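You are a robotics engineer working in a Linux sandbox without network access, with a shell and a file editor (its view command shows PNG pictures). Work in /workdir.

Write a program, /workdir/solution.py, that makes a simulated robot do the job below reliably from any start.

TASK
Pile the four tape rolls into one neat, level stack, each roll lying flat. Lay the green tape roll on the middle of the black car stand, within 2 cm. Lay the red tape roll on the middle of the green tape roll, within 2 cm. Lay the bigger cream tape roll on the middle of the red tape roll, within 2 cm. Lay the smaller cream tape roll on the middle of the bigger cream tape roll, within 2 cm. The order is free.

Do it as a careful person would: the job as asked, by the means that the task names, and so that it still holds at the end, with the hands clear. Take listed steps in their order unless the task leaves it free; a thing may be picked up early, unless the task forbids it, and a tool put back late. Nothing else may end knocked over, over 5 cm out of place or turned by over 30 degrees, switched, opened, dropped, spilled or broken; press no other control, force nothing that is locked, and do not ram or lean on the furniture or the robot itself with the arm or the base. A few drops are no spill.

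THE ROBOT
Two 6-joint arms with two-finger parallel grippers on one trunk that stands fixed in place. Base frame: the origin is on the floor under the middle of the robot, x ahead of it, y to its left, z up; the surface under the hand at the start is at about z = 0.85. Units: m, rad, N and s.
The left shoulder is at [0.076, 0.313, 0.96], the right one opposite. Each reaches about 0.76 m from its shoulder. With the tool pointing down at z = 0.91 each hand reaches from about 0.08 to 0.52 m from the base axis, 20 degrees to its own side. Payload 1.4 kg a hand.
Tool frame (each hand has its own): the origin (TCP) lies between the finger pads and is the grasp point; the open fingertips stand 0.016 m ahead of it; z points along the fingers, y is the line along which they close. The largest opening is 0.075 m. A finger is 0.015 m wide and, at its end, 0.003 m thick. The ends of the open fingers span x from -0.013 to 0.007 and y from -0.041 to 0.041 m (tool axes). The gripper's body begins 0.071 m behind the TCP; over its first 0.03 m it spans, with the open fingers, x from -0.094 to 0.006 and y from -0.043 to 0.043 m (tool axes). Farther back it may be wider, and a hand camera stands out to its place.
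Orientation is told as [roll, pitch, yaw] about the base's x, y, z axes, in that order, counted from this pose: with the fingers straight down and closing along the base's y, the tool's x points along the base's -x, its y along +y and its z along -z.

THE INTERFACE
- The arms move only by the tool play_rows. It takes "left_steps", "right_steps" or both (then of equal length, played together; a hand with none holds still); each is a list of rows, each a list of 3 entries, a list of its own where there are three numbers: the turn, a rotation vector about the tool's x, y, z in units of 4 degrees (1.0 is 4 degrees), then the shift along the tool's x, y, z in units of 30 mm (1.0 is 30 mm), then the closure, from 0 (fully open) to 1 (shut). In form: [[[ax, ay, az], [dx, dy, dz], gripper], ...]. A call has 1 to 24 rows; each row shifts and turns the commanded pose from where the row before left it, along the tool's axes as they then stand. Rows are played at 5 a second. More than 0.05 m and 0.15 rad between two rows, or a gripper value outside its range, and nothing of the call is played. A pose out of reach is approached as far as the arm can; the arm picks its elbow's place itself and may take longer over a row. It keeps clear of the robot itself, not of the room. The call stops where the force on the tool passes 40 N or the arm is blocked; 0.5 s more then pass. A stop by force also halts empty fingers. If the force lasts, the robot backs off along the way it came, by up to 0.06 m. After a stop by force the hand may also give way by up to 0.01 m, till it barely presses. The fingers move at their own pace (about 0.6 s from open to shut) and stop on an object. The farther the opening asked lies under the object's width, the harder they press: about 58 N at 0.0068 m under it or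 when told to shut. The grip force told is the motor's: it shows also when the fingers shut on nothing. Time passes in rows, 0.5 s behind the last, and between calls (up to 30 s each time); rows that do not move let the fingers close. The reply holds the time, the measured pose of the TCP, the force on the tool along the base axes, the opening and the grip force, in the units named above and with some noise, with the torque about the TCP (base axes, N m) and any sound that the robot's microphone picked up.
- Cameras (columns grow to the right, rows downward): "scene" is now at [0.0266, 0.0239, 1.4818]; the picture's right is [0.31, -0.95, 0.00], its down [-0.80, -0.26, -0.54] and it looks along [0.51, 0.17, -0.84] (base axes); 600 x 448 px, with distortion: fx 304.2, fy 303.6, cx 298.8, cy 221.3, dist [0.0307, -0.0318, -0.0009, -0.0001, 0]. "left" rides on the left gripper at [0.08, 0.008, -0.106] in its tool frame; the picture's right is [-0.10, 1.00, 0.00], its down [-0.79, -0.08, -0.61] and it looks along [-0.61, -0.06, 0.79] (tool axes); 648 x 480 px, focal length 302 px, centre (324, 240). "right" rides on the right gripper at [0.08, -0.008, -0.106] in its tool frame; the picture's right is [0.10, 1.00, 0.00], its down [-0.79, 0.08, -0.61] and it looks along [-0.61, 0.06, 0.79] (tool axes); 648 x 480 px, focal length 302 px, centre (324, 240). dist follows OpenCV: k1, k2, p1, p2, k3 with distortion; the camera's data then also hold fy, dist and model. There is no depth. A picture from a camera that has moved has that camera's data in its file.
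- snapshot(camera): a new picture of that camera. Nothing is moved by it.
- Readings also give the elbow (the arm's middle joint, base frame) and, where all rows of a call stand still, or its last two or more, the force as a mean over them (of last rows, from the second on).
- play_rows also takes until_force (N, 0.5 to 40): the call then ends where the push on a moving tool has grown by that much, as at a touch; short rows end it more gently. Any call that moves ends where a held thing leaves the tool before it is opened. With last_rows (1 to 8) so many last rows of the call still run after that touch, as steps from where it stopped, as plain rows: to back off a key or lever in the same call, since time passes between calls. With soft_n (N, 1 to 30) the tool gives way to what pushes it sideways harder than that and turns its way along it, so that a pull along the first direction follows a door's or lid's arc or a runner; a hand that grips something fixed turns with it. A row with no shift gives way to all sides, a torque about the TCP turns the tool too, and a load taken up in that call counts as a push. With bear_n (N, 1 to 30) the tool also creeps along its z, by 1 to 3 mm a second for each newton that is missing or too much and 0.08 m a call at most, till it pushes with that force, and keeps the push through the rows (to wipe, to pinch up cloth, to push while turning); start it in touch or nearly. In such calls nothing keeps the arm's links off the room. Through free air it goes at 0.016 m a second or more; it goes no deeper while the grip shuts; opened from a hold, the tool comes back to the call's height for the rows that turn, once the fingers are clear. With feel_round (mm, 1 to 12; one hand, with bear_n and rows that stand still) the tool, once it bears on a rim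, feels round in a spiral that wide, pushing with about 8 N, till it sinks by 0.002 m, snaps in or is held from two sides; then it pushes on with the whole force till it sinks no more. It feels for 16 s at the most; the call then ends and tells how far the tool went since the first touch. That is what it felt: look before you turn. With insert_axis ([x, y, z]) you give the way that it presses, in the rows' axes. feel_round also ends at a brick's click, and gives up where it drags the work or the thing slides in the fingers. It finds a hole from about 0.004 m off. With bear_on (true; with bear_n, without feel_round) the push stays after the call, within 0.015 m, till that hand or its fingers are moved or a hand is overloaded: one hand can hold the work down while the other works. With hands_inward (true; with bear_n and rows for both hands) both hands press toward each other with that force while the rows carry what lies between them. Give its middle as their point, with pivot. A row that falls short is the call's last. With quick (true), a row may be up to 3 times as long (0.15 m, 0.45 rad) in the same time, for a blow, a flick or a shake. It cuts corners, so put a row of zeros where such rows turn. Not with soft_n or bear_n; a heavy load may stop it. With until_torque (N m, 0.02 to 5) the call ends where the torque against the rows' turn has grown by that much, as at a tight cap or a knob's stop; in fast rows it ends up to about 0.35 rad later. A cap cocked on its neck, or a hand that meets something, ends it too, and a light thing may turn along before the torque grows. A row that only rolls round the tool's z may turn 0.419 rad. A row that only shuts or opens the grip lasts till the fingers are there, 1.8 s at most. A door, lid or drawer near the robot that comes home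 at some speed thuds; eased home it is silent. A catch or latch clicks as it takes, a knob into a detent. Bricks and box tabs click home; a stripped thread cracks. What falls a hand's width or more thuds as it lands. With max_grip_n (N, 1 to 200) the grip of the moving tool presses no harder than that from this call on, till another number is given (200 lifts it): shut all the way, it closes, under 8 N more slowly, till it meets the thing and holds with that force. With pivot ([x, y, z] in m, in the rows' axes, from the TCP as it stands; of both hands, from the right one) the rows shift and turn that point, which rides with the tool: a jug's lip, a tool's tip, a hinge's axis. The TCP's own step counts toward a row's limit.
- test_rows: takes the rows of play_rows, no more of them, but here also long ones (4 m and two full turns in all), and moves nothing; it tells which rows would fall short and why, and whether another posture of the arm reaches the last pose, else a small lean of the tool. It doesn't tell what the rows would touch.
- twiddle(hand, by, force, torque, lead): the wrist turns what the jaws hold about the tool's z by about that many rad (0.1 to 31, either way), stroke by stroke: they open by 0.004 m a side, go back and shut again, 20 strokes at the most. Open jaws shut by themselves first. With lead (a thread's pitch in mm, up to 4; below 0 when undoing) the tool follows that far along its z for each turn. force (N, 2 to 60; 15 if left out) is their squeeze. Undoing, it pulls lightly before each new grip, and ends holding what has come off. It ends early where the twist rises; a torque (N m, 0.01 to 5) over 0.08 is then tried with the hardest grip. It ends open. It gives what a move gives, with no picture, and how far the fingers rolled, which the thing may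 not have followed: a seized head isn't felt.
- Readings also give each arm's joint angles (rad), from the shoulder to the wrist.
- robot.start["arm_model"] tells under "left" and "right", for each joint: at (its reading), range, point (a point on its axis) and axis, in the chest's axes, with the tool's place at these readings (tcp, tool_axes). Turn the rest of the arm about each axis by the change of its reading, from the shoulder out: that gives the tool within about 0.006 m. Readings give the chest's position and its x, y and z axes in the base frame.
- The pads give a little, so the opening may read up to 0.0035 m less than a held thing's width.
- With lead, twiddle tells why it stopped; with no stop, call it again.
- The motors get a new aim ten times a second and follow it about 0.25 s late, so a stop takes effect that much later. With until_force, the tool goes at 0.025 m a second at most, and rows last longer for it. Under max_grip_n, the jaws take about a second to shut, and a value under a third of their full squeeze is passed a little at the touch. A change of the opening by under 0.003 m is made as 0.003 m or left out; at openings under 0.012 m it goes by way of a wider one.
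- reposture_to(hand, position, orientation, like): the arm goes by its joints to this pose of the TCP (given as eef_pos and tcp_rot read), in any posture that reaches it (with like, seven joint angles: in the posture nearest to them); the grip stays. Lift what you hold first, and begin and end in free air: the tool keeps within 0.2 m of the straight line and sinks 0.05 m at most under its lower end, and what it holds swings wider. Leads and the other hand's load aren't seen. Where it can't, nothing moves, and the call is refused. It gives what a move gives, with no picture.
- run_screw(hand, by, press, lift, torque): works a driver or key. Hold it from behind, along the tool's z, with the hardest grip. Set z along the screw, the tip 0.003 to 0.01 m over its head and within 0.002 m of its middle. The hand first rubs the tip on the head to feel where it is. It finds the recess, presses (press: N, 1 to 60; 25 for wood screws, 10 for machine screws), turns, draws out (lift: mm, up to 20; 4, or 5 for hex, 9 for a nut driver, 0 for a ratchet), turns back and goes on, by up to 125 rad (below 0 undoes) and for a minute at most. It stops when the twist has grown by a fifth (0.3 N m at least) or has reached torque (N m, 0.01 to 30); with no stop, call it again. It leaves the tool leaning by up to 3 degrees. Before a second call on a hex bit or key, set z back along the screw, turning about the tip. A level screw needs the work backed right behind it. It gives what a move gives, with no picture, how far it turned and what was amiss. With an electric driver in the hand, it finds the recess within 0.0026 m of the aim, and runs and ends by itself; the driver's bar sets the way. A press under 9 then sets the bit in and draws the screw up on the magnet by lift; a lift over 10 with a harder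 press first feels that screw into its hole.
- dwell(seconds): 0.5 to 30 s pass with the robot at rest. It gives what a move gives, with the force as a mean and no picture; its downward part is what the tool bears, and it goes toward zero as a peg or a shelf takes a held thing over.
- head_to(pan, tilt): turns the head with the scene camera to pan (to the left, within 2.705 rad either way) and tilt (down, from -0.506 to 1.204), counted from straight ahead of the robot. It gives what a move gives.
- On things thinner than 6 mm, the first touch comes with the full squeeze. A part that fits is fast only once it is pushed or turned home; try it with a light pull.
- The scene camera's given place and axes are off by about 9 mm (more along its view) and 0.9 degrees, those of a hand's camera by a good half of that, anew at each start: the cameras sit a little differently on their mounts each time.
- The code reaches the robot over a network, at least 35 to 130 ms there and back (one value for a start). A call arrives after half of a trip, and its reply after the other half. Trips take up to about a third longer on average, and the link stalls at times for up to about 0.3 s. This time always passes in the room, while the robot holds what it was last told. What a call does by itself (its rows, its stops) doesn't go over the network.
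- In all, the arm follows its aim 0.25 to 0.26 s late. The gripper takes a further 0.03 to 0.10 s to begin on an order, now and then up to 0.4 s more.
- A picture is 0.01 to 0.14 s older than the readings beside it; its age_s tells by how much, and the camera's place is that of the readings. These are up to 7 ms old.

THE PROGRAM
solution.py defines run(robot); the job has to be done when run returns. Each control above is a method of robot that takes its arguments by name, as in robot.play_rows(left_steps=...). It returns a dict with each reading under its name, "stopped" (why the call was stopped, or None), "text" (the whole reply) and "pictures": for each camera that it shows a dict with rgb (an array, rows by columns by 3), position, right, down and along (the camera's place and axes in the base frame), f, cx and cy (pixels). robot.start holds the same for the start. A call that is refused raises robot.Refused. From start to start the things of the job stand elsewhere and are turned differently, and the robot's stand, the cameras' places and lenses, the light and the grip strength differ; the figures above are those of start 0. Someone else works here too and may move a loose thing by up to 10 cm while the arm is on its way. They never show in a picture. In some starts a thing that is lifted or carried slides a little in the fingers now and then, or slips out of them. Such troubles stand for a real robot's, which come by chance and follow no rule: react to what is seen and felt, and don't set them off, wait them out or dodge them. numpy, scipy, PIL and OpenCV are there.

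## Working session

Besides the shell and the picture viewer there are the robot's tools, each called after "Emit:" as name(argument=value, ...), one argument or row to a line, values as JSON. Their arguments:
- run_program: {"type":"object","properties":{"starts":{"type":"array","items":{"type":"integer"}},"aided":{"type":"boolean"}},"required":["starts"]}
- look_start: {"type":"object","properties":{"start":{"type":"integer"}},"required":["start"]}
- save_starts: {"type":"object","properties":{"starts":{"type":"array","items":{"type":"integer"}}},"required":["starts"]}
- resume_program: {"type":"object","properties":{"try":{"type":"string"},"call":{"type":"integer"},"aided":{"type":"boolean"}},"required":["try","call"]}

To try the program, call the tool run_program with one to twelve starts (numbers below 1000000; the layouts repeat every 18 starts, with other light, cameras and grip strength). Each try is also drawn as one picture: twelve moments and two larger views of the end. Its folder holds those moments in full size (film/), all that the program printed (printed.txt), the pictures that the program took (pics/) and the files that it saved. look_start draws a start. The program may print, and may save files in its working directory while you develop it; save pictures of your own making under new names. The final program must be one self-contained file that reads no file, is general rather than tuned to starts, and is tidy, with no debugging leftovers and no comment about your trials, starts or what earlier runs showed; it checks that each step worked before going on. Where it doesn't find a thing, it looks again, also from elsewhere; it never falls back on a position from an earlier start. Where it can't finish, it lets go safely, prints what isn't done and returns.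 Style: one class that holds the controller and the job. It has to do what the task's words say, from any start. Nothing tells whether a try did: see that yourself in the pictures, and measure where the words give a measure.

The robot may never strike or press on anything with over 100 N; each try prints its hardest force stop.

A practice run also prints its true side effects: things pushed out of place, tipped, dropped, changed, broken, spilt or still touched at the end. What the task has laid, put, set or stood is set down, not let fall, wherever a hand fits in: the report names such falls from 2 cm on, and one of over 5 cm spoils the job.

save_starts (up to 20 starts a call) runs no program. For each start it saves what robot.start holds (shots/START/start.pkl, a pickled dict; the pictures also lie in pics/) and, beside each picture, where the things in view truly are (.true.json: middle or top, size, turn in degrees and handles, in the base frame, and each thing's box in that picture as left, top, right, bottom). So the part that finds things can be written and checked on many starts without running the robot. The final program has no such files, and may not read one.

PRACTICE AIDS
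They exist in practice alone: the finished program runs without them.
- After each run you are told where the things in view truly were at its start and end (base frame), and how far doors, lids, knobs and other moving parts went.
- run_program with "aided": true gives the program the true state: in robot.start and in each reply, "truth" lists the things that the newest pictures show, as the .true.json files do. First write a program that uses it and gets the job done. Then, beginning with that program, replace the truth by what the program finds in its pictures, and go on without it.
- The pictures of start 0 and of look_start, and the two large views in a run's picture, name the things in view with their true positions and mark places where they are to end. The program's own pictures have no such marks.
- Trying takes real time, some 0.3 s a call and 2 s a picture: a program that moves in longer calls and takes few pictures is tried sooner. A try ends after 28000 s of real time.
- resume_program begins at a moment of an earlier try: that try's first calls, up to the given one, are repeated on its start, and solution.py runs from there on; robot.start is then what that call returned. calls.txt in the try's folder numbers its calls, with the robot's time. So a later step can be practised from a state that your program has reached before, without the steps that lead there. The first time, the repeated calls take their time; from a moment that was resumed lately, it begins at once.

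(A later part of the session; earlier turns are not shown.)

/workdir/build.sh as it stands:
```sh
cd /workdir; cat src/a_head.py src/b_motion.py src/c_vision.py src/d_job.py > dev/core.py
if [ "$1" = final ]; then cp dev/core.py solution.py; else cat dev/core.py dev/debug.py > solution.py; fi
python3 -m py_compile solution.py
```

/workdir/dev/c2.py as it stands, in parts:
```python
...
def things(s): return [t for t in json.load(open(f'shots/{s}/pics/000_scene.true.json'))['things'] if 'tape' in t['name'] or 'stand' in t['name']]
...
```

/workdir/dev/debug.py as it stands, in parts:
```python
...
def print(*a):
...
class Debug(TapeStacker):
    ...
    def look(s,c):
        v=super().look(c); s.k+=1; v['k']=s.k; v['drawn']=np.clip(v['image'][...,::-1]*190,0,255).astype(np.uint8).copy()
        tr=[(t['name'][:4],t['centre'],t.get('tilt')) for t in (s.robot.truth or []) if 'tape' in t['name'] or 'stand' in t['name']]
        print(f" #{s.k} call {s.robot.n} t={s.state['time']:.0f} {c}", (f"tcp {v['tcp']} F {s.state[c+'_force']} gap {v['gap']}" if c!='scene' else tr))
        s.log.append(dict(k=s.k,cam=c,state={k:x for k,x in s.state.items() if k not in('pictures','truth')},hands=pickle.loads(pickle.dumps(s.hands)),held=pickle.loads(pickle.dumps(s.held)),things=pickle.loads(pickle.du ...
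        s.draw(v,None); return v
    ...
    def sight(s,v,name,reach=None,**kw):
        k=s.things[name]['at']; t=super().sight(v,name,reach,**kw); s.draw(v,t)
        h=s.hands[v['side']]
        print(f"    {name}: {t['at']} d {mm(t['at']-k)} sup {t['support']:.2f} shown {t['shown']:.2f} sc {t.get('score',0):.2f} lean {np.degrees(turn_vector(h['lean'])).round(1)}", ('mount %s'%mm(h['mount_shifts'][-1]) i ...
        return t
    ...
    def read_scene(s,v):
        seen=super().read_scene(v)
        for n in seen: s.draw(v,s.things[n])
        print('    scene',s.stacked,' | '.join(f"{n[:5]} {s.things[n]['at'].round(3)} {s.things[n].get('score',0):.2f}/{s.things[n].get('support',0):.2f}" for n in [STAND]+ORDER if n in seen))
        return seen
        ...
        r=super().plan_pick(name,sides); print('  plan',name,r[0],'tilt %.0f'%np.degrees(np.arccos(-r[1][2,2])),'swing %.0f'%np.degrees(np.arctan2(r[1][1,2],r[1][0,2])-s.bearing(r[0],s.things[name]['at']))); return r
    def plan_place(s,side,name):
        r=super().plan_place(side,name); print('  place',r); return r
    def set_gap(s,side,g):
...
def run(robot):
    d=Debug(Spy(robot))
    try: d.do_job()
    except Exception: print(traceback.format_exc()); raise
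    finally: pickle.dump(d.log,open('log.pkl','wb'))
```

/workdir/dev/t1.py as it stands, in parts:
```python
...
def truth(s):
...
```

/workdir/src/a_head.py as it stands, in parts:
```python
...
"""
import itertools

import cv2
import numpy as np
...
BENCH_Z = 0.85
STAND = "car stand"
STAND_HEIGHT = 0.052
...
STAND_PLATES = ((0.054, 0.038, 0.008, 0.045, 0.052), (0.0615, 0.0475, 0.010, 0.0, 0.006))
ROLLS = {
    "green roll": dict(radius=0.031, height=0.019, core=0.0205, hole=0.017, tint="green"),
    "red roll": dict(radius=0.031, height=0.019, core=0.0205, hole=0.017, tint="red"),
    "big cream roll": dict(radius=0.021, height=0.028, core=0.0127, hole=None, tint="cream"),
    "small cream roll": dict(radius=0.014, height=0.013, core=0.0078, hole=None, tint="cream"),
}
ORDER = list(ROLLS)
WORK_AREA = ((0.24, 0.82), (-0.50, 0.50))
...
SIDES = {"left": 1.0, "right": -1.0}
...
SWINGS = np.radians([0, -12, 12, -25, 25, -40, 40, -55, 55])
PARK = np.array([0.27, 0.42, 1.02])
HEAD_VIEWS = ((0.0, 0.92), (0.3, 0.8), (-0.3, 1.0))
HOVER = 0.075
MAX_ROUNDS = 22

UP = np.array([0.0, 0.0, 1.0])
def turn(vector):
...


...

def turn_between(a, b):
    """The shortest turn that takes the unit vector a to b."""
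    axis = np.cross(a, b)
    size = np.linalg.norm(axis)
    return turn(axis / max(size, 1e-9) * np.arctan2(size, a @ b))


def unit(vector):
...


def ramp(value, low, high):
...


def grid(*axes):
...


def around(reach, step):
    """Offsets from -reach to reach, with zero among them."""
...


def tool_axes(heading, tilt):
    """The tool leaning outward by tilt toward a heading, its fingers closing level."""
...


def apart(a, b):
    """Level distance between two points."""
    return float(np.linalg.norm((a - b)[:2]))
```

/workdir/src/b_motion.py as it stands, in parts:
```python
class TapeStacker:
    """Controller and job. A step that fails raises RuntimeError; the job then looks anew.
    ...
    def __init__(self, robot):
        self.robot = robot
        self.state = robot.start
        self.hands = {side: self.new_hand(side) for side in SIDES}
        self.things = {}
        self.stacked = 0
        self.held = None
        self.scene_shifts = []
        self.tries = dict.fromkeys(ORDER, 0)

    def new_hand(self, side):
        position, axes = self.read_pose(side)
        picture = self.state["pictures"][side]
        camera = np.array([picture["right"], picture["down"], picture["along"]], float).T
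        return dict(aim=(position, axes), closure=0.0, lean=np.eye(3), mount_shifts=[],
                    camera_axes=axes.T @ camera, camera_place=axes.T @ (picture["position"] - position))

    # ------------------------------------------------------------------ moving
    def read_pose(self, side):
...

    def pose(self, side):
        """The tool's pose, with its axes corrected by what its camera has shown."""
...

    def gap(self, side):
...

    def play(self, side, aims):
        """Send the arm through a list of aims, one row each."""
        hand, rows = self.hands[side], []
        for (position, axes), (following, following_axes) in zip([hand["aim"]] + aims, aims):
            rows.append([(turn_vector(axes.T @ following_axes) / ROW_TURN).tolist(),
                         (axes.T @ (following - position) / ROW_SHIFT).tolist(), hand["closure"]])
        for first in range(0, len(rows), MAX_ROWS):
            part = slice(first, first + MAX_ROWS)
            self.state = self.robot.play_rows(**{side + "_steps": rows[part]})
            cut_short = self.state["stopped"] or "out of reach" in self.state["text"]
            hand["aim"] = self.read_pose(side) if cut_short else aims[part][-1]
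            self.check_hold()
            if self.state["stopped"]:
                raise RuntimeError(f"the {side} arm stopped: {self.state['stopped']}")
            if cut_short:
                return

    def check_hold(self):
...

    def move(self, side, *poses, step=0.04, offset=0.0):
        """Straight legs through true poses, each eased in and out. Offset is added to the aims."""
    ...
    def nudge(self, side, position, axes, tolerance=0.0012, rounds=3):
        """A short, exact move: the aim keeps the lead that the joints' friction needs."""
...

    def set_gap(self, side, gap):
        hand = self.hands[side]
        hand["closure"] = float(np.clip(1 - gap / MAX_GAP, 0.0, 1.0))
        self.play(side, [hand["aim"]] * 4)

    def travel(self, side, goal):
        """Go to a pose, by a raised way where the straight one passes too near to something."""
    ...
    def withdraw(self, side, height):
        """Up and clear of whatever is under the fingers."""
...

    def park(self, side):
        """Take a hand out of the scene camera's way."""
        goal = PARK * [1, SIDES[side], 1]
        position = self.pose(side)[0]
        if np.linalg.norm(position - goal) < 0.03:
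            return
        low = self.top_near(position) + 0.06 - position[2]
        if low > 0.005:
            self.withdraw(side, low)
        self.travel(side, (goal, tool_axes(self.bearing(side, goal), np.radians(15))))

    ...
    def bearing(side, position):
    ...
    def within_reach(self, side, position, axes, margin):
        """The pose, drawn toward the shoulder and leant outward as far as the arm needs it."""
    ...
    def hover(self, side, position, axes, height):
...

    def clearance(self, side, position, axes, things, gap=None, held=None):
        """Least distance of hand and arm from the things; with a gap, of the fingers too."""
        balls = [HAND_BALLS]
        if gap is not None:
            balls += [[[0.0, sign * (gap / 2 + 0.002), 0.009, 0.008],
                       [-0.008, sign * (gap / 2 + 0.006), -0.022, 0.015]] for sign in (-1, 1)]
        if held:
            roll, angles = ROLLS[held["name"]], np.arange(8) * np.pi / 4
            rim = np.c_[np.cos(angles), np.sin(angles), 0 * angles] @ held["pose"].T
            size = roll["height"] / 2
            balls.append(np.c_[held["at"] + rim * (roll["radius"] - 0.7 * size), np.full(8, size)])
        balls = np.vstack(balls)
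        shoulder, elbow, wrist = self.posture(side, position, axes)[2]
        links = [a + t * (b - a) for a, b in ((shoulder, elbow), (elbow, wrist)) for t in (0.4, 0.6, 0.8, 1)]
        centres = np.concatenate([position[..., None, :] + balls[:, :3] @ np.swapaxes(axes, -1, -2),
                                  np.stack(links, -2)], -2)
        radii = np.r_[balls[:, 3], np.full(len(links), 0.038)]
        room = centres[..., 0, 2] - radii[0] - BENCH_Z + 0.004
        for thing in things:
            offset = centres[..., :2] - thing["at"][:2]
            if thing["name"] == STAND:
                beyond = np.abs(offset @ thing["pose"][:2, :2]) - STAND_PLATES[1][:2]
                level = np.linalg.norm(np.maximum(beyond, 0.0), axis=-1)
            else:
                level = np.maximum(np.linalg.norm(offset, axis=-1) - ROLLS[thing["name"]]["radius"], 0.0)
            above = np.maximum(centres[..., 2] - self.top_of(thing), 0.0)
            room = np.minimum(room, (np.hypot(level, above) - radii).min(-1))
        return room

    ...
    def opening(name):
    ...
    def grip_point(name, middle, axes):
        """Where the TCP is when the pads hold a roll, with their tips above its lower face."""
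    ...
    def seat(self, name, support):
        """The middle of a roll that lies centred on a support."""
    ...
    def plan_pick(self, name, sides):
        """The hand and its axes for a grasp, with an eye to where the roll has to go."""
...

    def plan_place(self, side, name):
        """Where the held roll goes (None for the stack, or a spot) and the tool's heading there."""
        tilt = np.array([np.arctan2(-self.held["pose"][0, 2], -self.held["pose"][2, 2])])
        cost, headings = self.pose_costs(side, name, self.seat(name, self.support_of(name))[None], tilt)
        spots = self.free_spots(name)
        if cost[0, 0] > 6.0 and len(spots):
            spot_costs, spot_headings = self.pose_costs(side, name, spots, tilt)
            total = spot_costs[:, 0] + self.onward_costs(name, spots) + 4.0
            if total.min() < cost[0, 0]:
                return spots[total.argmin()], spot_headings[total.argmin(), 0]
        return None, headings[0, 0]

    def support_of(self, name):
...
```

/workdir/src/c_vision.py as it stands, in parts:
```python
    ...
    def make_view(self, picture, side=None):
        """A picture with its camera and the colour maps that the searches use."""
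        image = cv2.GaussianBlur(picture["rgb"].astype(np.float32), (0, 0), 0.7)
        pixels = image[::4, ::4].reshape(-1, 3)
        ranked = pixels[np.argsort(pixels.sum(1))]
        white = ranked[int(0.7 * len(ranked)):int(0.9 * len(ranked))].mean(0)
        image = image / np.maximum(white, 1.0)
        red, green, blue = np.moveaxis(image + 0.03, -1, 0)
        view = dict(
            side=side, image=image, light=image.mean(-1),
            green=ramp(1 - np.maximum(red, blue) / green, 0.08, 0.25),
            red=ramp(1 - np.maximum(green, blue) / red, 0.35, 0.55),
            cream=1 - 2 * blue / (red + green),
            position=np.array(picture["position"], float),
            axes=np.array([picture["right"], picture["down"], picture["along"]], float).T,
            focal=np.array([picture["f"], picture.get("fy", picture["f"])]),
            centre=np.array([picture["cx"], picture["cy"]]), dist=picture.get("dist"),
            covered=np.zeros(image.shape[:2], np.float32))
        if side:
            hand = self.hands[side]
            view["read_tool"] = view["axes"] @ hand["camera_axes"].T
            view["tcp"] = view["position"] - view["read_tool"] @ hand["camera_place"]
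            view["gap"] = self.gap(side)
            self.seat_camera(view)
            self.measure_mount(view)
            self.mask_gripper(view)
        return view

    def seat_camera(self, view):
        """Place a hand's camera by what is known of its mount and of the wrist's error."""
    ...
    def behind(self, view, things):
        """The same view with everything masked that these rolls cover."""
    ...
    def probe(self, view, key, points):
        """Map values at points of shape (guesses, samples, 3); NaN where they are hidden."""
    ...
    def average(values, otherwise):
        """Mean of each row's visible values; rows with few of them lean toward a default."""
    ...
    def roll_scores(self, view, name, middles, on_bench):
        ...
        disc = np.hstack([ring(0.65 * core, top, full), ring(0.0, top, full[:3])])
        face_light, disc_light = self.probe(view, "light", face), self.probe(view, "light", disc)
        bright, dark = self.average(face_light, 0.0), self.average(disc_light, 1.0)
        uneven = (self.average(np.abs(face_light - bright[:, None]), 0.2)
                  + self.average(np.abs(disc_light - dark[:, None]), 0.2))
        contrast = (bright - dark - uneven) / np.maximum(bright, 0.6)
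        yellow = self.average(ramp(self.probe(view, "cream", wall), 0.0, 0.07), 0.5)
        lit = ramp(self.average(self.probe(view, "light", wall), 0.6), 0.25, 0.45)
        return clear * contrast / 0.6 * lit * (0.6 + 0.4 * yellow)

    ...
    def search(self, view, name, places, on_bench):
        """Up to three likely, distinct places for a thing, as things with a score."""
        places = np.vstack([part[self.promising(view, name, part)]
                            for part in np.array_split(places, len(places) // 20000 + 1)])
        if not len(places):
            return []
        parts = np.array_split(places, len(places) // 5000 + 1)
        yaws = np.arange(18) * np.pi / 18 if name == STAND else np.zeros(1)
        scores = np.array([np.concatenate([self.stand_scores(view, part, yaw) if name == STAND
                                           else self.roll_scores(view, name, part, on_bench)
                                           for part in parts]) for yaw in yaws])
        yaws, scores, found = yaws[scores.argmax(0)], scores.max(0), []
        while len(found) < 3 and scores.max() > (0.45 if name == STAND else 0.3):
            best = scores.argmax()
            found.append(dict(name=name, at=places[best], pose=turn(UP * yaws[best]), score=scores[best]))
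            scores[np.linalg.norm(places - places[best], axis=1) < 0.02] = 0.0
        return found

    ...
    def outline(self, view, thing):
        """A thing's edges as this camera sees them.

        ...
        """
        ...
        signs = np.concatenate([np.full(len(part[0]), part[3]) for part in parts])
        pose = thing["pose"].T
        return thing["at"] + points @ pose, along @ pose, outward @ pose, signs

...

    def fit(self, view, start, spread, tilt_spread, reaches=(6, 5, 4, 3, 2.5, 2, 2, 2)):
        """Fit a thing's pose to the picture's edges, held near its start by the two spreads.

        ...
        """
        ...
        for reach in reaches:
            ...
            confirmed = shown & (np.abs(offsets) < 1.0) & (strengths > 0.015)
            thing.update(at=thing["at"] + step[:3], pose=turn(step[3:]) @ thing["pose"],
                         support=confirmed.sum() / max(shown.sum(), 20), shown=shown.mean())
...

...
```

View /tmp/h.png

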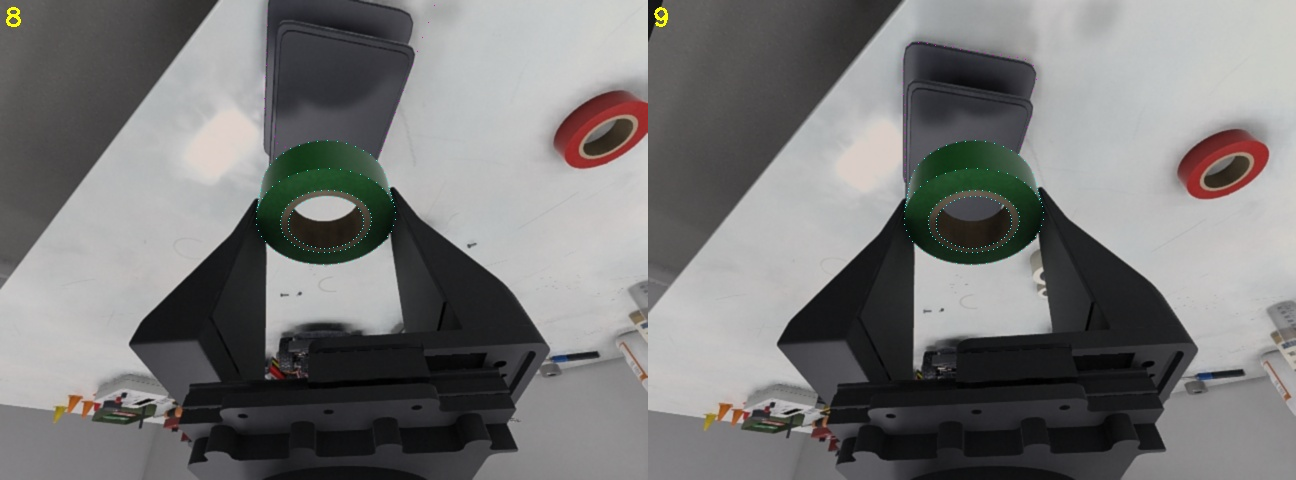

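```bash
cd /workdir; cp -r src src_v1; python3 - <<'E'
import re
def sub(f,a,b,n=1):
    s=open(f).read(); assert s.count(a)>=1,(f,a); assert n==0 or s.count(a)==n,(f,a,s.count(a)); open(f,'w').write(s.replace(a,b))
A,B,C='src/a_head.py','src/b_motion.py','src/c_vision.py'
sub(A,'import itertools\n\n','')
sub(A,'HOVER = 0.075\n','HOVER, SET_BACK = 0.075, 0.025\nGRIP_FORCE, PAD_GIVE = 20.0, 0.001\n')
sub(A,'''def turn_between(''','''def squared_up(matrix):
    """The nearest exact rotation."""
    return Rotation.from_matrix(matrix).as_matrix()


def camera_axes(picture):
    return squared_up(np.array([picture["right"], picture["down"], picture["along"]], float).T)


def turn_between(''')
sub(B,'''        self.stacked = 0
        self.held = None
        self.scene_shifts = []
        self.tries = dict.fromkeys(ORDER, 0)
''','''        self.stack = []  # each laid roll's middle, counted from the middle of the stand's top
        self.held = None
        self.scene_shifts = []
        self.false_leads = []
        self.bare_spots = np.zeros((0, 3))
        self.tries = dict.fromkeys(ORDER, 0)
        for side in SIDES:
            self.make_view(self.state["pictures"][side], side)
''')
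sub(B,'''        camera = np.array([picture["right"], picture["down"], picture["along"]], float).T
        return dict(aim=(position, axes), closure=0.0, lean=np.eye(3), mount_shifts=[],
                    camera_axes=axes.T @ camera, camera_place=axes.T @ (picture["position"] - position))
''','''        return dict(aim=(position, axes), closure=0.0, lean=np.eye(3), levelled=False, mount_shifts=[],
                    camera_axes=axes.T @ camera_axes(picture),
                    camera_place=axes.T @ (picture["position"] - position))
''')
sub(B,'''            self.state = self.robot.play_rows(**{side + "_steps": rows[part]})
            cut_short = self.state["stopped"] or "out of reach" in self.state["text"]
            hand["aim"] = self.read_pose(side) if cut_short else aims[part][-1]
            self.check_hold()
            if self.state["stopped"]:
                raise RuntimeError(f"the {side} arm stopped: {self.state['stopped']}")
''','''            self.state = self.robot.play_rows(max_grip_n=GRIP_FORCE, **{side + "_steps": rows[part]})
            stopped = self.state["stopped"]
            cut_short = stopped or "out of reach" in self.state["text"]
            hand["aim"] = self.read_pose(side) if cut_short else aims[part][-1]
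            if stopped:
                self.state = self.robot.dwell(seconds=1.5)
            self.check_hold()
            if stopped:
                raise RuntimeError(f"the {side} arm stopped: {stopped}")
''')
sub(B,'''        goal = PARK * [1, SIDES[side], 1]
''','''        goal = (PARK_LOADED if self.held and self.held["side"] == side else PARK) * [1, SIDES[side], 1]
''')
sub(A,'PARK = np.array([0.27, 0.42, 1.02])\n','PARK, PARK_LOADED = np.array([0.27, 0.42, 1.02]), np.array([0.39, 0.30, 0.98])\n')
sub(B,'''    def clearance(self''','''    def lookout(self, side, position, axes):
        """A pose above and short of a goal, from which the hand's camera sees all round it."""
        return self.hover(side, position - SET_BACK * unit(axes[:, 2] * [1, 1, 0]), axes, HOVER)

    def clearance(self''')
sub(B,'''    def plan_place(self, side, name):''','''    def plan_place(self, side, name, aside):''')
sub(B,'''        if cost[0, 0] > 6.0 and len(spots):
''','''        if (aside or cost[0, 0] > 6.0) and len(spots):
''')
sub(B,'''            if total.min() < cost[0, 0]:''','''            if aside or total.min() < cost[0, 0]:''')
sub(C,'''axes=np.array([picture["right"], picture["down"], picture["along"]], float).T,''','''axes=camera_axes(picture),''')
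sub(C,'''        return clear * contrast / 0.6 * lit * (0.6 + 0.4 * yellow)''','''        plain = 1 - self.average(self.probe(view, "green", wall) + self.probe(view, "red", wall), 0.0)
        return clear * contrast / 0.6 * lit * (0.6 + 0.4 * yellow) * ramp(plain, 0.4, 0.9)''')
sub(C,'''        pose = thing["pose"].T
        return thing["at"] + points @ pose, along @ pose, outward @ pose, signs''','''        shape = thing["pose"].T @ thing.get("squash", np.eye(3))
        return thing["at"] + points @ shape, along @ shape, outward @ shape, signs''')
sub(C,'''while len(found) < 3 and''','''while len(found) < 4 and''')
sub(C,'Up to three likely','Up to four likely')
sub(C,'''thing.update(at=thing["at"] + step[:3], pose=turn(step[3:]) @ thing["pose"],''','''thing.update(at=thing["at"] + step[:3], pose=squared_up(turn(step[3:]) @ thing["pose"]),''')
E
cat > src/d_job.py <<'E'
    # ------------------------------------------------------------------ finding things

    def look(self, camera):
        picture = self.robot.snapshot(camera=camera)["pictures"][camera]
        return self.make_view(picture, camera if camera in SIDES else None)

    def matches(self, view, name, places, on_bench=False):
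        """The thing fitted to the picture at each of the places that explain it well."""
        found = []
        for start in self.search(view, name, places, on_bench):
            if not view["side"]:
                thing = self.fit(view, start, [0.01, 0.01, 0.0005], 0.002, (3, 2.5, 2, 2))
            elif name == STAND:
                thing = self.fit(view, start, 0.012, 0.04, (16, 13, 10, 8) + REACHES)
            else:
                thing = self.fit(view, start, 0.012, 0.05)
            if thing["support"] > 0.55 and thing["shown"] > 0.2:
                found.append(dict(thing, merit=thing["score"] + thing["support"], rough=not view["side"]))
        return found

    @staticmethod
    def best(found):
        return max(found, key=lambda thing: thing["merit"], default=None)

    def find_near(self, view, name, middle, reach):
        """Find a thing around where it is expected. A hand's camera also judges its height."""
        heights = around(0.016, 0.008) if view["side"] else [0.0]
        offsets = around(reach, self.search_step(name))
        return self.best(self.matches(view, name, middle + grid(offsets, offsets, heights)))

    @staticmethod
    def search_step(name):
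        return 0.007 if name == STAND else 0.002 if ROLLS[name]["tint"] == "cream" else 0.004

    def find_anywhere(self, view, name):
        """Find a thing on the bench, the stand or the stack, but not where the hands missed it."""
        step = self.search_step(name)
        height = STAND_HEIGHT if name == STAND else ROLLS[name]["height"] / 2
        places = grid(np.arange(*WORK_AREA[0], step), np.arange(*WORK_AREA[1], step), [BENCH_Z + height])
        found = self.matches(view, name, places, on_bench=True)
        if name != STAND:
            stand, (length, width) = self.things[STAND], STAND_PLATES[0][:2]
            places = [stand["at"] + grid(around(length, step), around(width, step), [height]) @ stand["pose"].T]
            if self.stack:
                top = self.things[ORDER[len(self.stack) - 1]]
                places.append(self.seat(name, top) + grid(around(0.024, step), around(0.024, step), [0.0]))
            found += self.matches(view, name, np.vstack(places))
        for thing in found:
            thing["doubts"] = sum(other == name and np.linalg.norm(at - thing["at"]) < 0.02
                                  for other, at in self.false_leads)
            thing["merit"] -= 0.4 * thing["doubts"]
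        return self.best([dict(thing, rough=True) for thing in found if thing["doubts"] < 2])

    def missing(self, seen):
        """What the next step needs and hasn't been seen, or None."""
        needed = [STAND] + ([] if self.held else ORDER[len(self.stack):][:1])
        return next((name for name in needed if name not in seen), None)

    def survey(self):
        """Look over the bench with the hands out of the way, till the next step's things are found."""
        for side in SIDES:
            self.park(side)
        seen = set()
        for pan, tilt in HEAD_VIEWS:
            if np.abs(np.subtract(self.state["head pan, tilt"], (pan, tilt))).max() > 0.03:
                self.robot.head_to(pan=pan, tilt=tilt)
                self.state = self.robot.dwell(seconds=0.5)
            view = self.look("scene")
            if self.scene_shifts:
                view["position"] = view["position"] + np.median(self.scene_shifts, axis=0)
            self.bare_spots = self.find_bare_spots(view)
            seen |= self.read_scene(view)
            if not self.missing(seen):
                return
        while self.missing(seen):
            seen.add(self.search_with_hands(self.missing(seen)))

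    def read_scene(self, view):
        """Bring the things' places and the stack's height up to date; gives the names seen."""
        stand = None
        if self.stack:
            middle = np.r_[self.things[STAND]["at"][:2], BENCH_Z + STAND_HEIGHT]
            stand = self.find_near(view, STAND, middle, 0.02)
        stand = stand or self.find_anywhere(view, STAND)
        if not stand:
            return set()
        self.things[STAND] = stand
        for name, offset in zip(ORDER, self.stack):
            self.things[name] = dict(name=name, at=stand["at"] + offset, pose=np.eye(3), rough=True)
        while self.stack and not self.stack_top_in_place(view):
            self.stack.pop()
            print(f"The {ORDER[len(self.stack)]} is no longer in its place.")
        seen = {STAND, *ORDER[:len(self.stack)]}
        for name in ORDER[len(self.stack):]:
            thing = None if self.held and name == self.held["name"] else self.find_anywhere(view, name)
            if thing:
                self.things[name] = thing
                seen.add(name)
        return seen

    def stack_top_in_place(self, view):
        """Whether the stack's top roll is seen where it was laid, or the next one lies on it."""
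        top = self.things[ORDER[len(self.stack) - 1]]
        thing = self.find_near(view, top["name"], top["at"], 0.012)
        if thing:
            return apart(thing["at"], top["at"]) < 0.013
        return not self.held and any(self.find_near(view, name, self.seat(name, top), 0.024)
                                     for name in ORDER[len(self.stack):][:1])

    def find_bare_spots(self, view):
        spots = grid(np.arange(0.33, 0.58, 0.03), around(0.36, 0.03), [BENCH_Z])
        patch = grid(around(0.048, 0.008), around(0.048, 0.008), [0.0])
        light = np.nan_to_num(self.probe(view, "light", spots[:, None] + patch))
        return spots[light.min(1) > 0.6]

    def search_with_hands(self, name):
        """Look from above with the hands' cameras for what the scene camera doesn't show."""
        for side in SIDES:
            for spot in () if self.held and self.held["side"] == side else SEARCH_SPOTS:
                position = np.multiply(spot, [1, SIDES[side], 1])
                axes = tool_axes(self.bearing(side, position), np.radians(20))
                self.travel(side, self.within_reach(side, position, axes, 0.02))
                thing = self.find_anywhere(self.look(side), name)
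                if thing:
                    self.things[name] = thing
                    self.park(side)
                    return name
            self.park(side)
        self.false_leads.clear()
        raise RuntimeError(f"the {name} is not to be seen")

    def sight(self, view, name, reach=None, level=True):
        """Measure a known thing with a hand's camera.

        With a reach it is searched for; without, it has just been measured from nearby.
        """
        known = self.things[name]
        thing = None if reach else self.fit(view, known, 0.004, 0.012)
        if not thing or thing["support"] < 0.6:
            thing = self.find_near(view, name, known["at"], reach or 0.02)
        if not thing:
            self.false_leads.append((name, known["at"]))
            raise RuntimeError(f"the {name} is not where it was")
        if level:
            self.level_by(view, thing)
        if known.get("rough") and apart(thing["at"], known["at"]) < 0.035:
            self.learn_scene_shift((thing["at"] - known["at"]) * [1, 1, 0])
        self.things[name] = dict(thing, rough=False)
        return self.things[name]

    def level_by(self, view, thing):
        """Learn the wrist's error from a thing that lies flat, as its axis shows what is up."""
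        hand = self.hands[view["side"]]
        if slant(thing) < np.radians(5.0 if hand["levelled"] else 9.0):
            upright = turn_between(thing["pose"][:, 2], UP)
            hand.update(lean=squared_up(view["read_tool"].T @ upright @ view["tool"]), levelled=True)
            self.seat_camera(view)
            thing.update(at=view["tcp"] + upright @ (thing["at"] - view["tcp"]), pose=upright @ thing["pose"])

    def learn_scene_shift(self, miss):
        """Move the scene camera, and all that only it has seen, toward what a hand saw."""
        before = np.median(self.scene_shifts, axis=0) if self.scene_shifts else np.zeros(3)
        self.scene_shifts.append(before + miss)
        for thing in self.things.values():
            if thing.get("rough"):
                thing["at"] = thing["at"] + np.median(self.scene_shifts, axis=0) - before

    def sight_held(self, view):
        """Measure how the roll sits in the fingers; gives it as a thing in the base frame."""
        held, tcp, tool = self.held, view["tcp"], view["tool"]
        squeezed = max(1 - (view["gap"] + PAD_GIVE) / (2 * ROLLS[held["name"]]["radius"]), 0.0)
        start = dict(name=held["name"], at=tcp + tool @ held["at"], pose=tool @ held["pose"],
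                     squash=np.eye(3) - squeezed * np.outer(tool[:, 1], tool[:, 1]))
        thing = self.fit(view, start, 0.003, 0.04)
        if thing["support"] < 0.75:
            starts = [dict(start, at=start["at"] + tool @ [x, 0.0, z], pose=turn(tool[:, 1] * angle) @ start["pose"])
                      for x, z, angle in grid(around(0.006, 0.006), [-0.004, 0.0, 0.005, 0.01], around(0.25, 0.25))]
            slid = max((self.fit(view, guess, 0.005, 0.1) for guess in starts), key=lambda fitted: fitted["support"])
            if slid["support"] > thing["support"] + 0.08:
                thing = slid
        if thing["support"] < 0.5:
            raise RuntimeError(f"the {held['name']} can't be made out in the fingers")
        held.update(at=tool.T @ (thing["at"] - tcp), pose=tool.T @ thing["pose"])
        return thing

    # ------------------------------------------------------------------ taking a roll

    def pick(self, name):
        side, axes = self.plan_pick(name, SIDES)
        self.set_gap(side, self.opening(name))

        def goal(standoff):
            return self.hover(side, self.grip_point(name, self.things[name]["at"], axes), axes, standoff)

        for _ in range(3):
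            expected = self.things[name]["at"]
            self.travel(side, self.lookout(side, *goal(0.0)))
            thing = self.sight(self.look(side), name, 0.045)
            axes = self.plan_pick(name, [side])[1]
            if apart(thing["at"], expected) < 0.025:
                break
        height = ROLLS[name]["height"]
        self.travel(side, goal(height + 0.03))
        for standoff, tolerance in ((height + 0.006, 0.0025), (0.0, 0.002)):
            for _ in range(4):
                self.nudge(side, *goal(standoff))
                view = self.look(side)
                thing = self.sight(view, name)
                if np.linalg.norm(goal(standoff)[0] - view["tcp"]) < tolerance:
                    break
        if np.linalg.norm(view["tcp"] - self.grip_point(name, thing["at"], axes)) > 0.008:
            raise RuntimeError(f"the fingers don't get round the {name}")
        self.set_gap(side, 0.0)
        if abs(self.gap(side) - 2 * ROLLS[name]["radius"] + 0.002) > 0.006:
            self.set_gap(side, self.opening(name))
            raise RuntimeError(f"the grasp missed the {name}")
        tool = view["tool"]
        self.held = dict(side=side, name=name, troubles=0, pose=tool.T @ thing["pose"],
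                         at=tool.T @ (thing["at"] - view["tcp"]) * [1, 0, 1])
        self.withdraw(side, 0.04)
        self.sight_held(self.look(side))

    # ------------------------------------------------------------------ laying it down

    def carrying_pose(self, middle, heading):
        """The tool's pose that holds the roll level with its middle at a place."""
        normal = self.held["pose"][:, 2]
        axes = tool_axes(heading, np.arctan2(-normal[0], -normal[2]))
        axes = turn_between(axes @ normal, UP) @ axes
        return middle - axes @ self.held["at"], axes

    def place(self, aside=False):
        """Lay the held roll on the stack, or on the bench if it has to be taken anew."""
        side, name = self.held["side"], self.held["name"]
        spot, heading = self.plan_place(side, name, aside)
        if spot is None:
            self.lay_on_stack(side, name, heading)
        else:
            self.travel(side, self.hover(side, *self.carrying_pose(spot, heading), 0.05))
            self.lower_to_touch(side, *self.carrying_pose(spot + 0.02 * UP, heading))
            self.let_go()

    def lay_on_stack(self, side, name, heading):
        below = self.support_of(name)["name"]

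        def goal(standoff):
            return self.hover(side, *self.carrying_pose(self.seat(name, self.things[below]), heading), standoff)

        def measure(reach=None):
            view = self.look(side)
            roll = self.sight_held(view)
            self.sight(self.behind(view, [roll]), below, reach)
            return view["tcp"]

        for _ in range(3):
            expected = self.things[below]["at"]
            self.travel(side, self.lookout(side, *goal(0.0)))
            measure(0.045)
            if apart(self.things[below]["at"], expected) < 0.025:
                break
        self.move(side, goal(0.045), step=0.02)
        for standoff, tolerance in ((0.022, 0.004), (0.007, 0.0015)):
            for _ in range(4):
                self.nudge(side, *goal(standoff))
                tcp = measure()
                if apart(goal(standoff)[0], tcp) < tolerance:
                    break
        if apart(tcp, self.carrying_pose(self.seat(name, self.things[below]), heading)[0]) > 0.008:
            raise RuntimeError(f"the {side} arm doesn't bring the {name} over the stack")
        for _ in range(4):
            self.nudge(side, *goal(-0.001), rounds=1)
            if measure()[2] - goal(0.0)[0][2] < 0.0015:
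                break
        self.let_go()
        self.check_laid(side, name)

    def lower_to_touch(self, side, position, axes):
        """From a pose, go down in short steps till the hand no longer follows."""
        self.move(side, (position, axes), step=0.015)
        heights = []
        for depth in np.arange(1, 18) * 0.003:
            self.move(side, (position - depth * UP, axes), step=0.015)
            heights.append(self.read_pose(side)[0][2])
            if len(heights) > 3 and heights[-3] - heights[-1] < 0.0015:
                return

    def let_go(self):
        side, name = self.held["side"], self.held["name"]
        position, axes = self.pose(side)
        self.things[name] = dict(name=name, at=position + axes @ self.held["at"], pose=np.eye(3))
        self.held = None
        self.set_gap(side, self.opening(name))
        self.withdraw(side, ROLLS[name]["height"] + 0.025)

    def check_laid(self, side, name):
        """Count the roll as stacked if the hand's camera shows it flat and centred."""
        self.tries[name] += 1
        view = self.look(side)
        roll = self.sight(view, name, 0.016)
        support = self.sight(self.behind(view, [roll]), self.support_of(name)["name"], level=False)
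        miss = roll["at"] - self.seat(name, support)
        allowed = 0.015 if self.tries[name] > 1 else 0.01 if support["name"] == STAND else 0.006
        if slant(roll) > np.radians(5.0) or abs(miss[2]) > 0.005:
            raise RuntimeError(f"the {name} does not lie flat on the {support['name']}")
        if apart(miss, 0.0) > allowed:
            raise RuntimeError(f"the {name} lies {1000 * apart(miss, 0.0):.0f} mm off its place")
        base = self.stack[-1] + UP * ROLLS[support["name"]]["height"] / 2 if self.stack else 0.0
        self.stack.append(base + np.r_[miss[:2], ROLLS[name]["height"] / 2])
        print(f"The {name} lies on the {support['name']}, {1000 * apart(miss, 0.0):.0f} mm off its middle.")

    # ------------------------------------------------------------------ the job

    def work_round(self):
        """Look over the bench and move the next roll; gives True once the stack is complete."""
        self.survey()
        if len(self.stack) == len(ORDER):
            return True
        if not self.held:
            self.pick(ORDER[len(self.stack)])
        self.place(aside=self.held["troubles"] > 1 or self.held["name"] != ORDER[len(self.stack)])
        return False

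    def give_up(self):
        """Set down what is held, take the hands away and tell what is left."""
        for _ in range(3):
            try:
                if self.held:
                    self.place(aside=True)
                for side in SIDES:
                    self.park(side)
                break
            except (RuntimeError, self.robot.Refused) as trouble:
                print(f"Trouble while clearing away: {trouble}.")
        left = ORDER[len(self.stack):]
        print(f"Not done: laying the {', the '.join(left)}." if left else "Not done: the last look at the stack.")

    def do_job(self):
        for _ in range(MAX_ROUNDS):
            try:
                if self.work_round():
                    print("The four rolls are stacked on the car stand.")
                    return
            except (RuntimeError, self.robot.Refused) as trouble:
                print(f"Looking again: {trouble}.")
                if self.held:
                    self.held["troubles"] += 1
        self.give_up()


def run(robot):
    TapeStacker(robot).do_job()
E
python3 - <<'E'
def sub(f,a,b,n=1):
    s=open(f).read(); assert s.count(a)>=1,(f,a); assert n==0 or s.count(a)==n,(f,a,s.count(a)); open(f,'w').write(s.replace(a,b))
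A,B,C,D='src/a_head.py','src/b_motion.py','src/c_vision.py','dev/debug.py'
sub(A,'MAX_ROUNDS = 22\n','SEARCH_SPOTS = ((0.44, 0.30, 1.07), (0.44, 0.10, 1.07), (0.28, 0.10, 1.07))\nREACHES = (6, 5, 4, 3, 2.5, 2, 2, 2)  # how far (px) each round of a fit looks for edges\nMAX_ROUNDS = 22\n')
sub(A,'''def apart(a, b):''','''def slant(thing):
    """The angle between a thing's axis and the upright."""
    return np.arccos(min(abs(thing["pose"][2, 2]), 1.0))


def apart(a, b):''')
sub(C,'reaches=(6, 5, 4, 3, 2.5, 2, 2, 2)','reaches=REACHES')
sub(D,'stacked=s.stacked,','stack=list(s.stack),')
sub(D,"'    scene',s.stacked,","'    scene',len(s.stack),")
sub(D,"def plan_place(s,side,name):\n        r=super().plan_place(side,name)","def plan_place(s,side,name,aside):\n        r=super().plan_place(side,name,aside)")
sub(D,"sup {t['support']:.2f} shown","sl {np.degrees(slant(t)):.0f} sup {t['support']:.2f} shown")
sub(D,"    def set_gap(s","""    plays=[]
    def play(s,side,aims):
        a0=s.hands[side]['aim'][0];r0=s.read_pose(side)[0]
        try: super().play(side,aims)
        finally: s.plays.append((side,len(aims),a0,r0,aims[-1][0],s.read_pose(side)[0],s.state[side+'_force'],s.state[side+'_joint angles'],s.robot.n))
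    def set_gap(s""")
sub(D,"finally: pickle.dump(d.log,open('log.pkl','wb'))","finally: pickle.dump(d.log,open('log.pkl','wb')); pickle.dump(d.plays,open('plays.pkl','wb'))")
sub(D,"tr=[(t['name'][:4],t['centre'],t.get('tilt'))","tr=[(t['name'][:1],*t['centre'])")
E
sh build.sh; cat > dev/t4.py <<'E'
import sys,pickle,json,time,types
exec(open('dev/core.py').read())
exec('def truth'+open('dev/t1.py').read().split('def truth')[1].split('def mkT')[0])
np.set_printoptions(precision=1,suppress=True,linewidth=160)
for s in range(18):
    d=pickle.load(open(f'shots/{s}/start.pkl','rb'));t=TapeStacker(types.SimpleNamespace(start=d));tr=truth(s)
    t0=time.time();v=t.make_view(d['pictures']['scene']);seen=t.read_scene(v)
    print(f'{s:2d} '+' | '.join(f"{t.things[n]['score']:.2f}/{t.things[n]['support']:.2f} {np.linalg.norm(t.things[n]['at']-tr[n])*1e3:3.0f}" if n in seen else '      -      ' for n in [STAND]+ORDER)+' %.1fs '%(time.time()-t0),[len(t.hands[k]['mount_shifts']) for k in SIDES])
E
python3 dev/t4.py
```

```text
 0 0.92/1.00  21 | 0.85/0.98  18 | 0.72/0.97  19 | 0.85/0.96  23 | 0.65/0.87  26 1.6s  [1, 1]
 1 0.82/1.00  16 | 0.81/0.99  13 | 0.72/0.98  14 | 0.92/0.96  17 | 0.73/0.87  18 1.7s  [1, 1]
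 2 0.98/1.00   8 | 0.81/0.98   7 | 0.62/0.97   7 | 0.84/0.98  10 | 0.49/0.88  10 1.7s  [1, 1]
 3 1.00/1.00   9 | 0.81/0.97   7 | 0.62/0.97   6 | 0.86/0.98   8 | 0.45/0.82   9 2.1s  [1, 1]
 4 1.00/0.99   7 | 0.86/0.98   7 | 0.40/0.68   9 | 0.82/0.84  13 | 0.59/0.78  14 2.2s  [1, 1]
 5 0.80/0.82   6 | 0.84/0.98   7 | 0.74/0.97  11 | 0.92/0.90  10 |       -       2.1s  [1, 0]
 6       -       |       -       |       -       |       -       |       -       0.6s  [1, 1]
 7 0.99/1.00  14 | 0.89/0.94  12 | 0.42/0.77  12 | 1.00/0.90  13 | 0.69/0.82  15 2.2s  [1, 1]
 8       -       |       -       |       -       |       -       |       -       0.6s  [1, 1]
 9 1.00/1.00   6 | 0.80/0.98   2 | 0.70/0.96   3 | 0.82/0.99   7 | 0.61/0.88   5 2.2s  [1, 1]
10       -       |       -       |       -       |       -       |       -       0.7s  [1, 1]
11       -       |       -       |       -       |       -       |       -       0.7s  [1, 1]
12 1.00/0.95  20 | 0.89/0.98  16 | 0.82/0.98  18 | 1.04/0.99  18 | 0.69/0.90  19 1.6s  [1, 1]
13 0.82/0.92   8 | 0.71/0.98  14 | 0.57/0.99  18 | 0.73/0.81  25 | 0.49/0.78  13 1.6s  [1, 1]
14 1.00/0.61   4 | 0.92/0.97   7 | 0.38/0.62  10 | 0.78/0.80  12 | 0.43/0.80  12 2.3s  [1, 1]
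15 1.00/1.00   1 | 0.79/0.97   2 |       -       | 0.71/0.87   2 | 0.36/0.99   1 1.9s  [0, 1]
16 0.85/0.75   4 | 0.77/0.98   3 | 0.64/0.98   5 | 0.94/0.96   6 | 0.36/0.67 561 1.9s  [1, 0]
17 0.87/1.00   9 | 0.86/0.97  11 | 0.63/0.96  13 | 0.65/0.91  14 | 0.40/0.72 202 2.2s  [1, 1]
```

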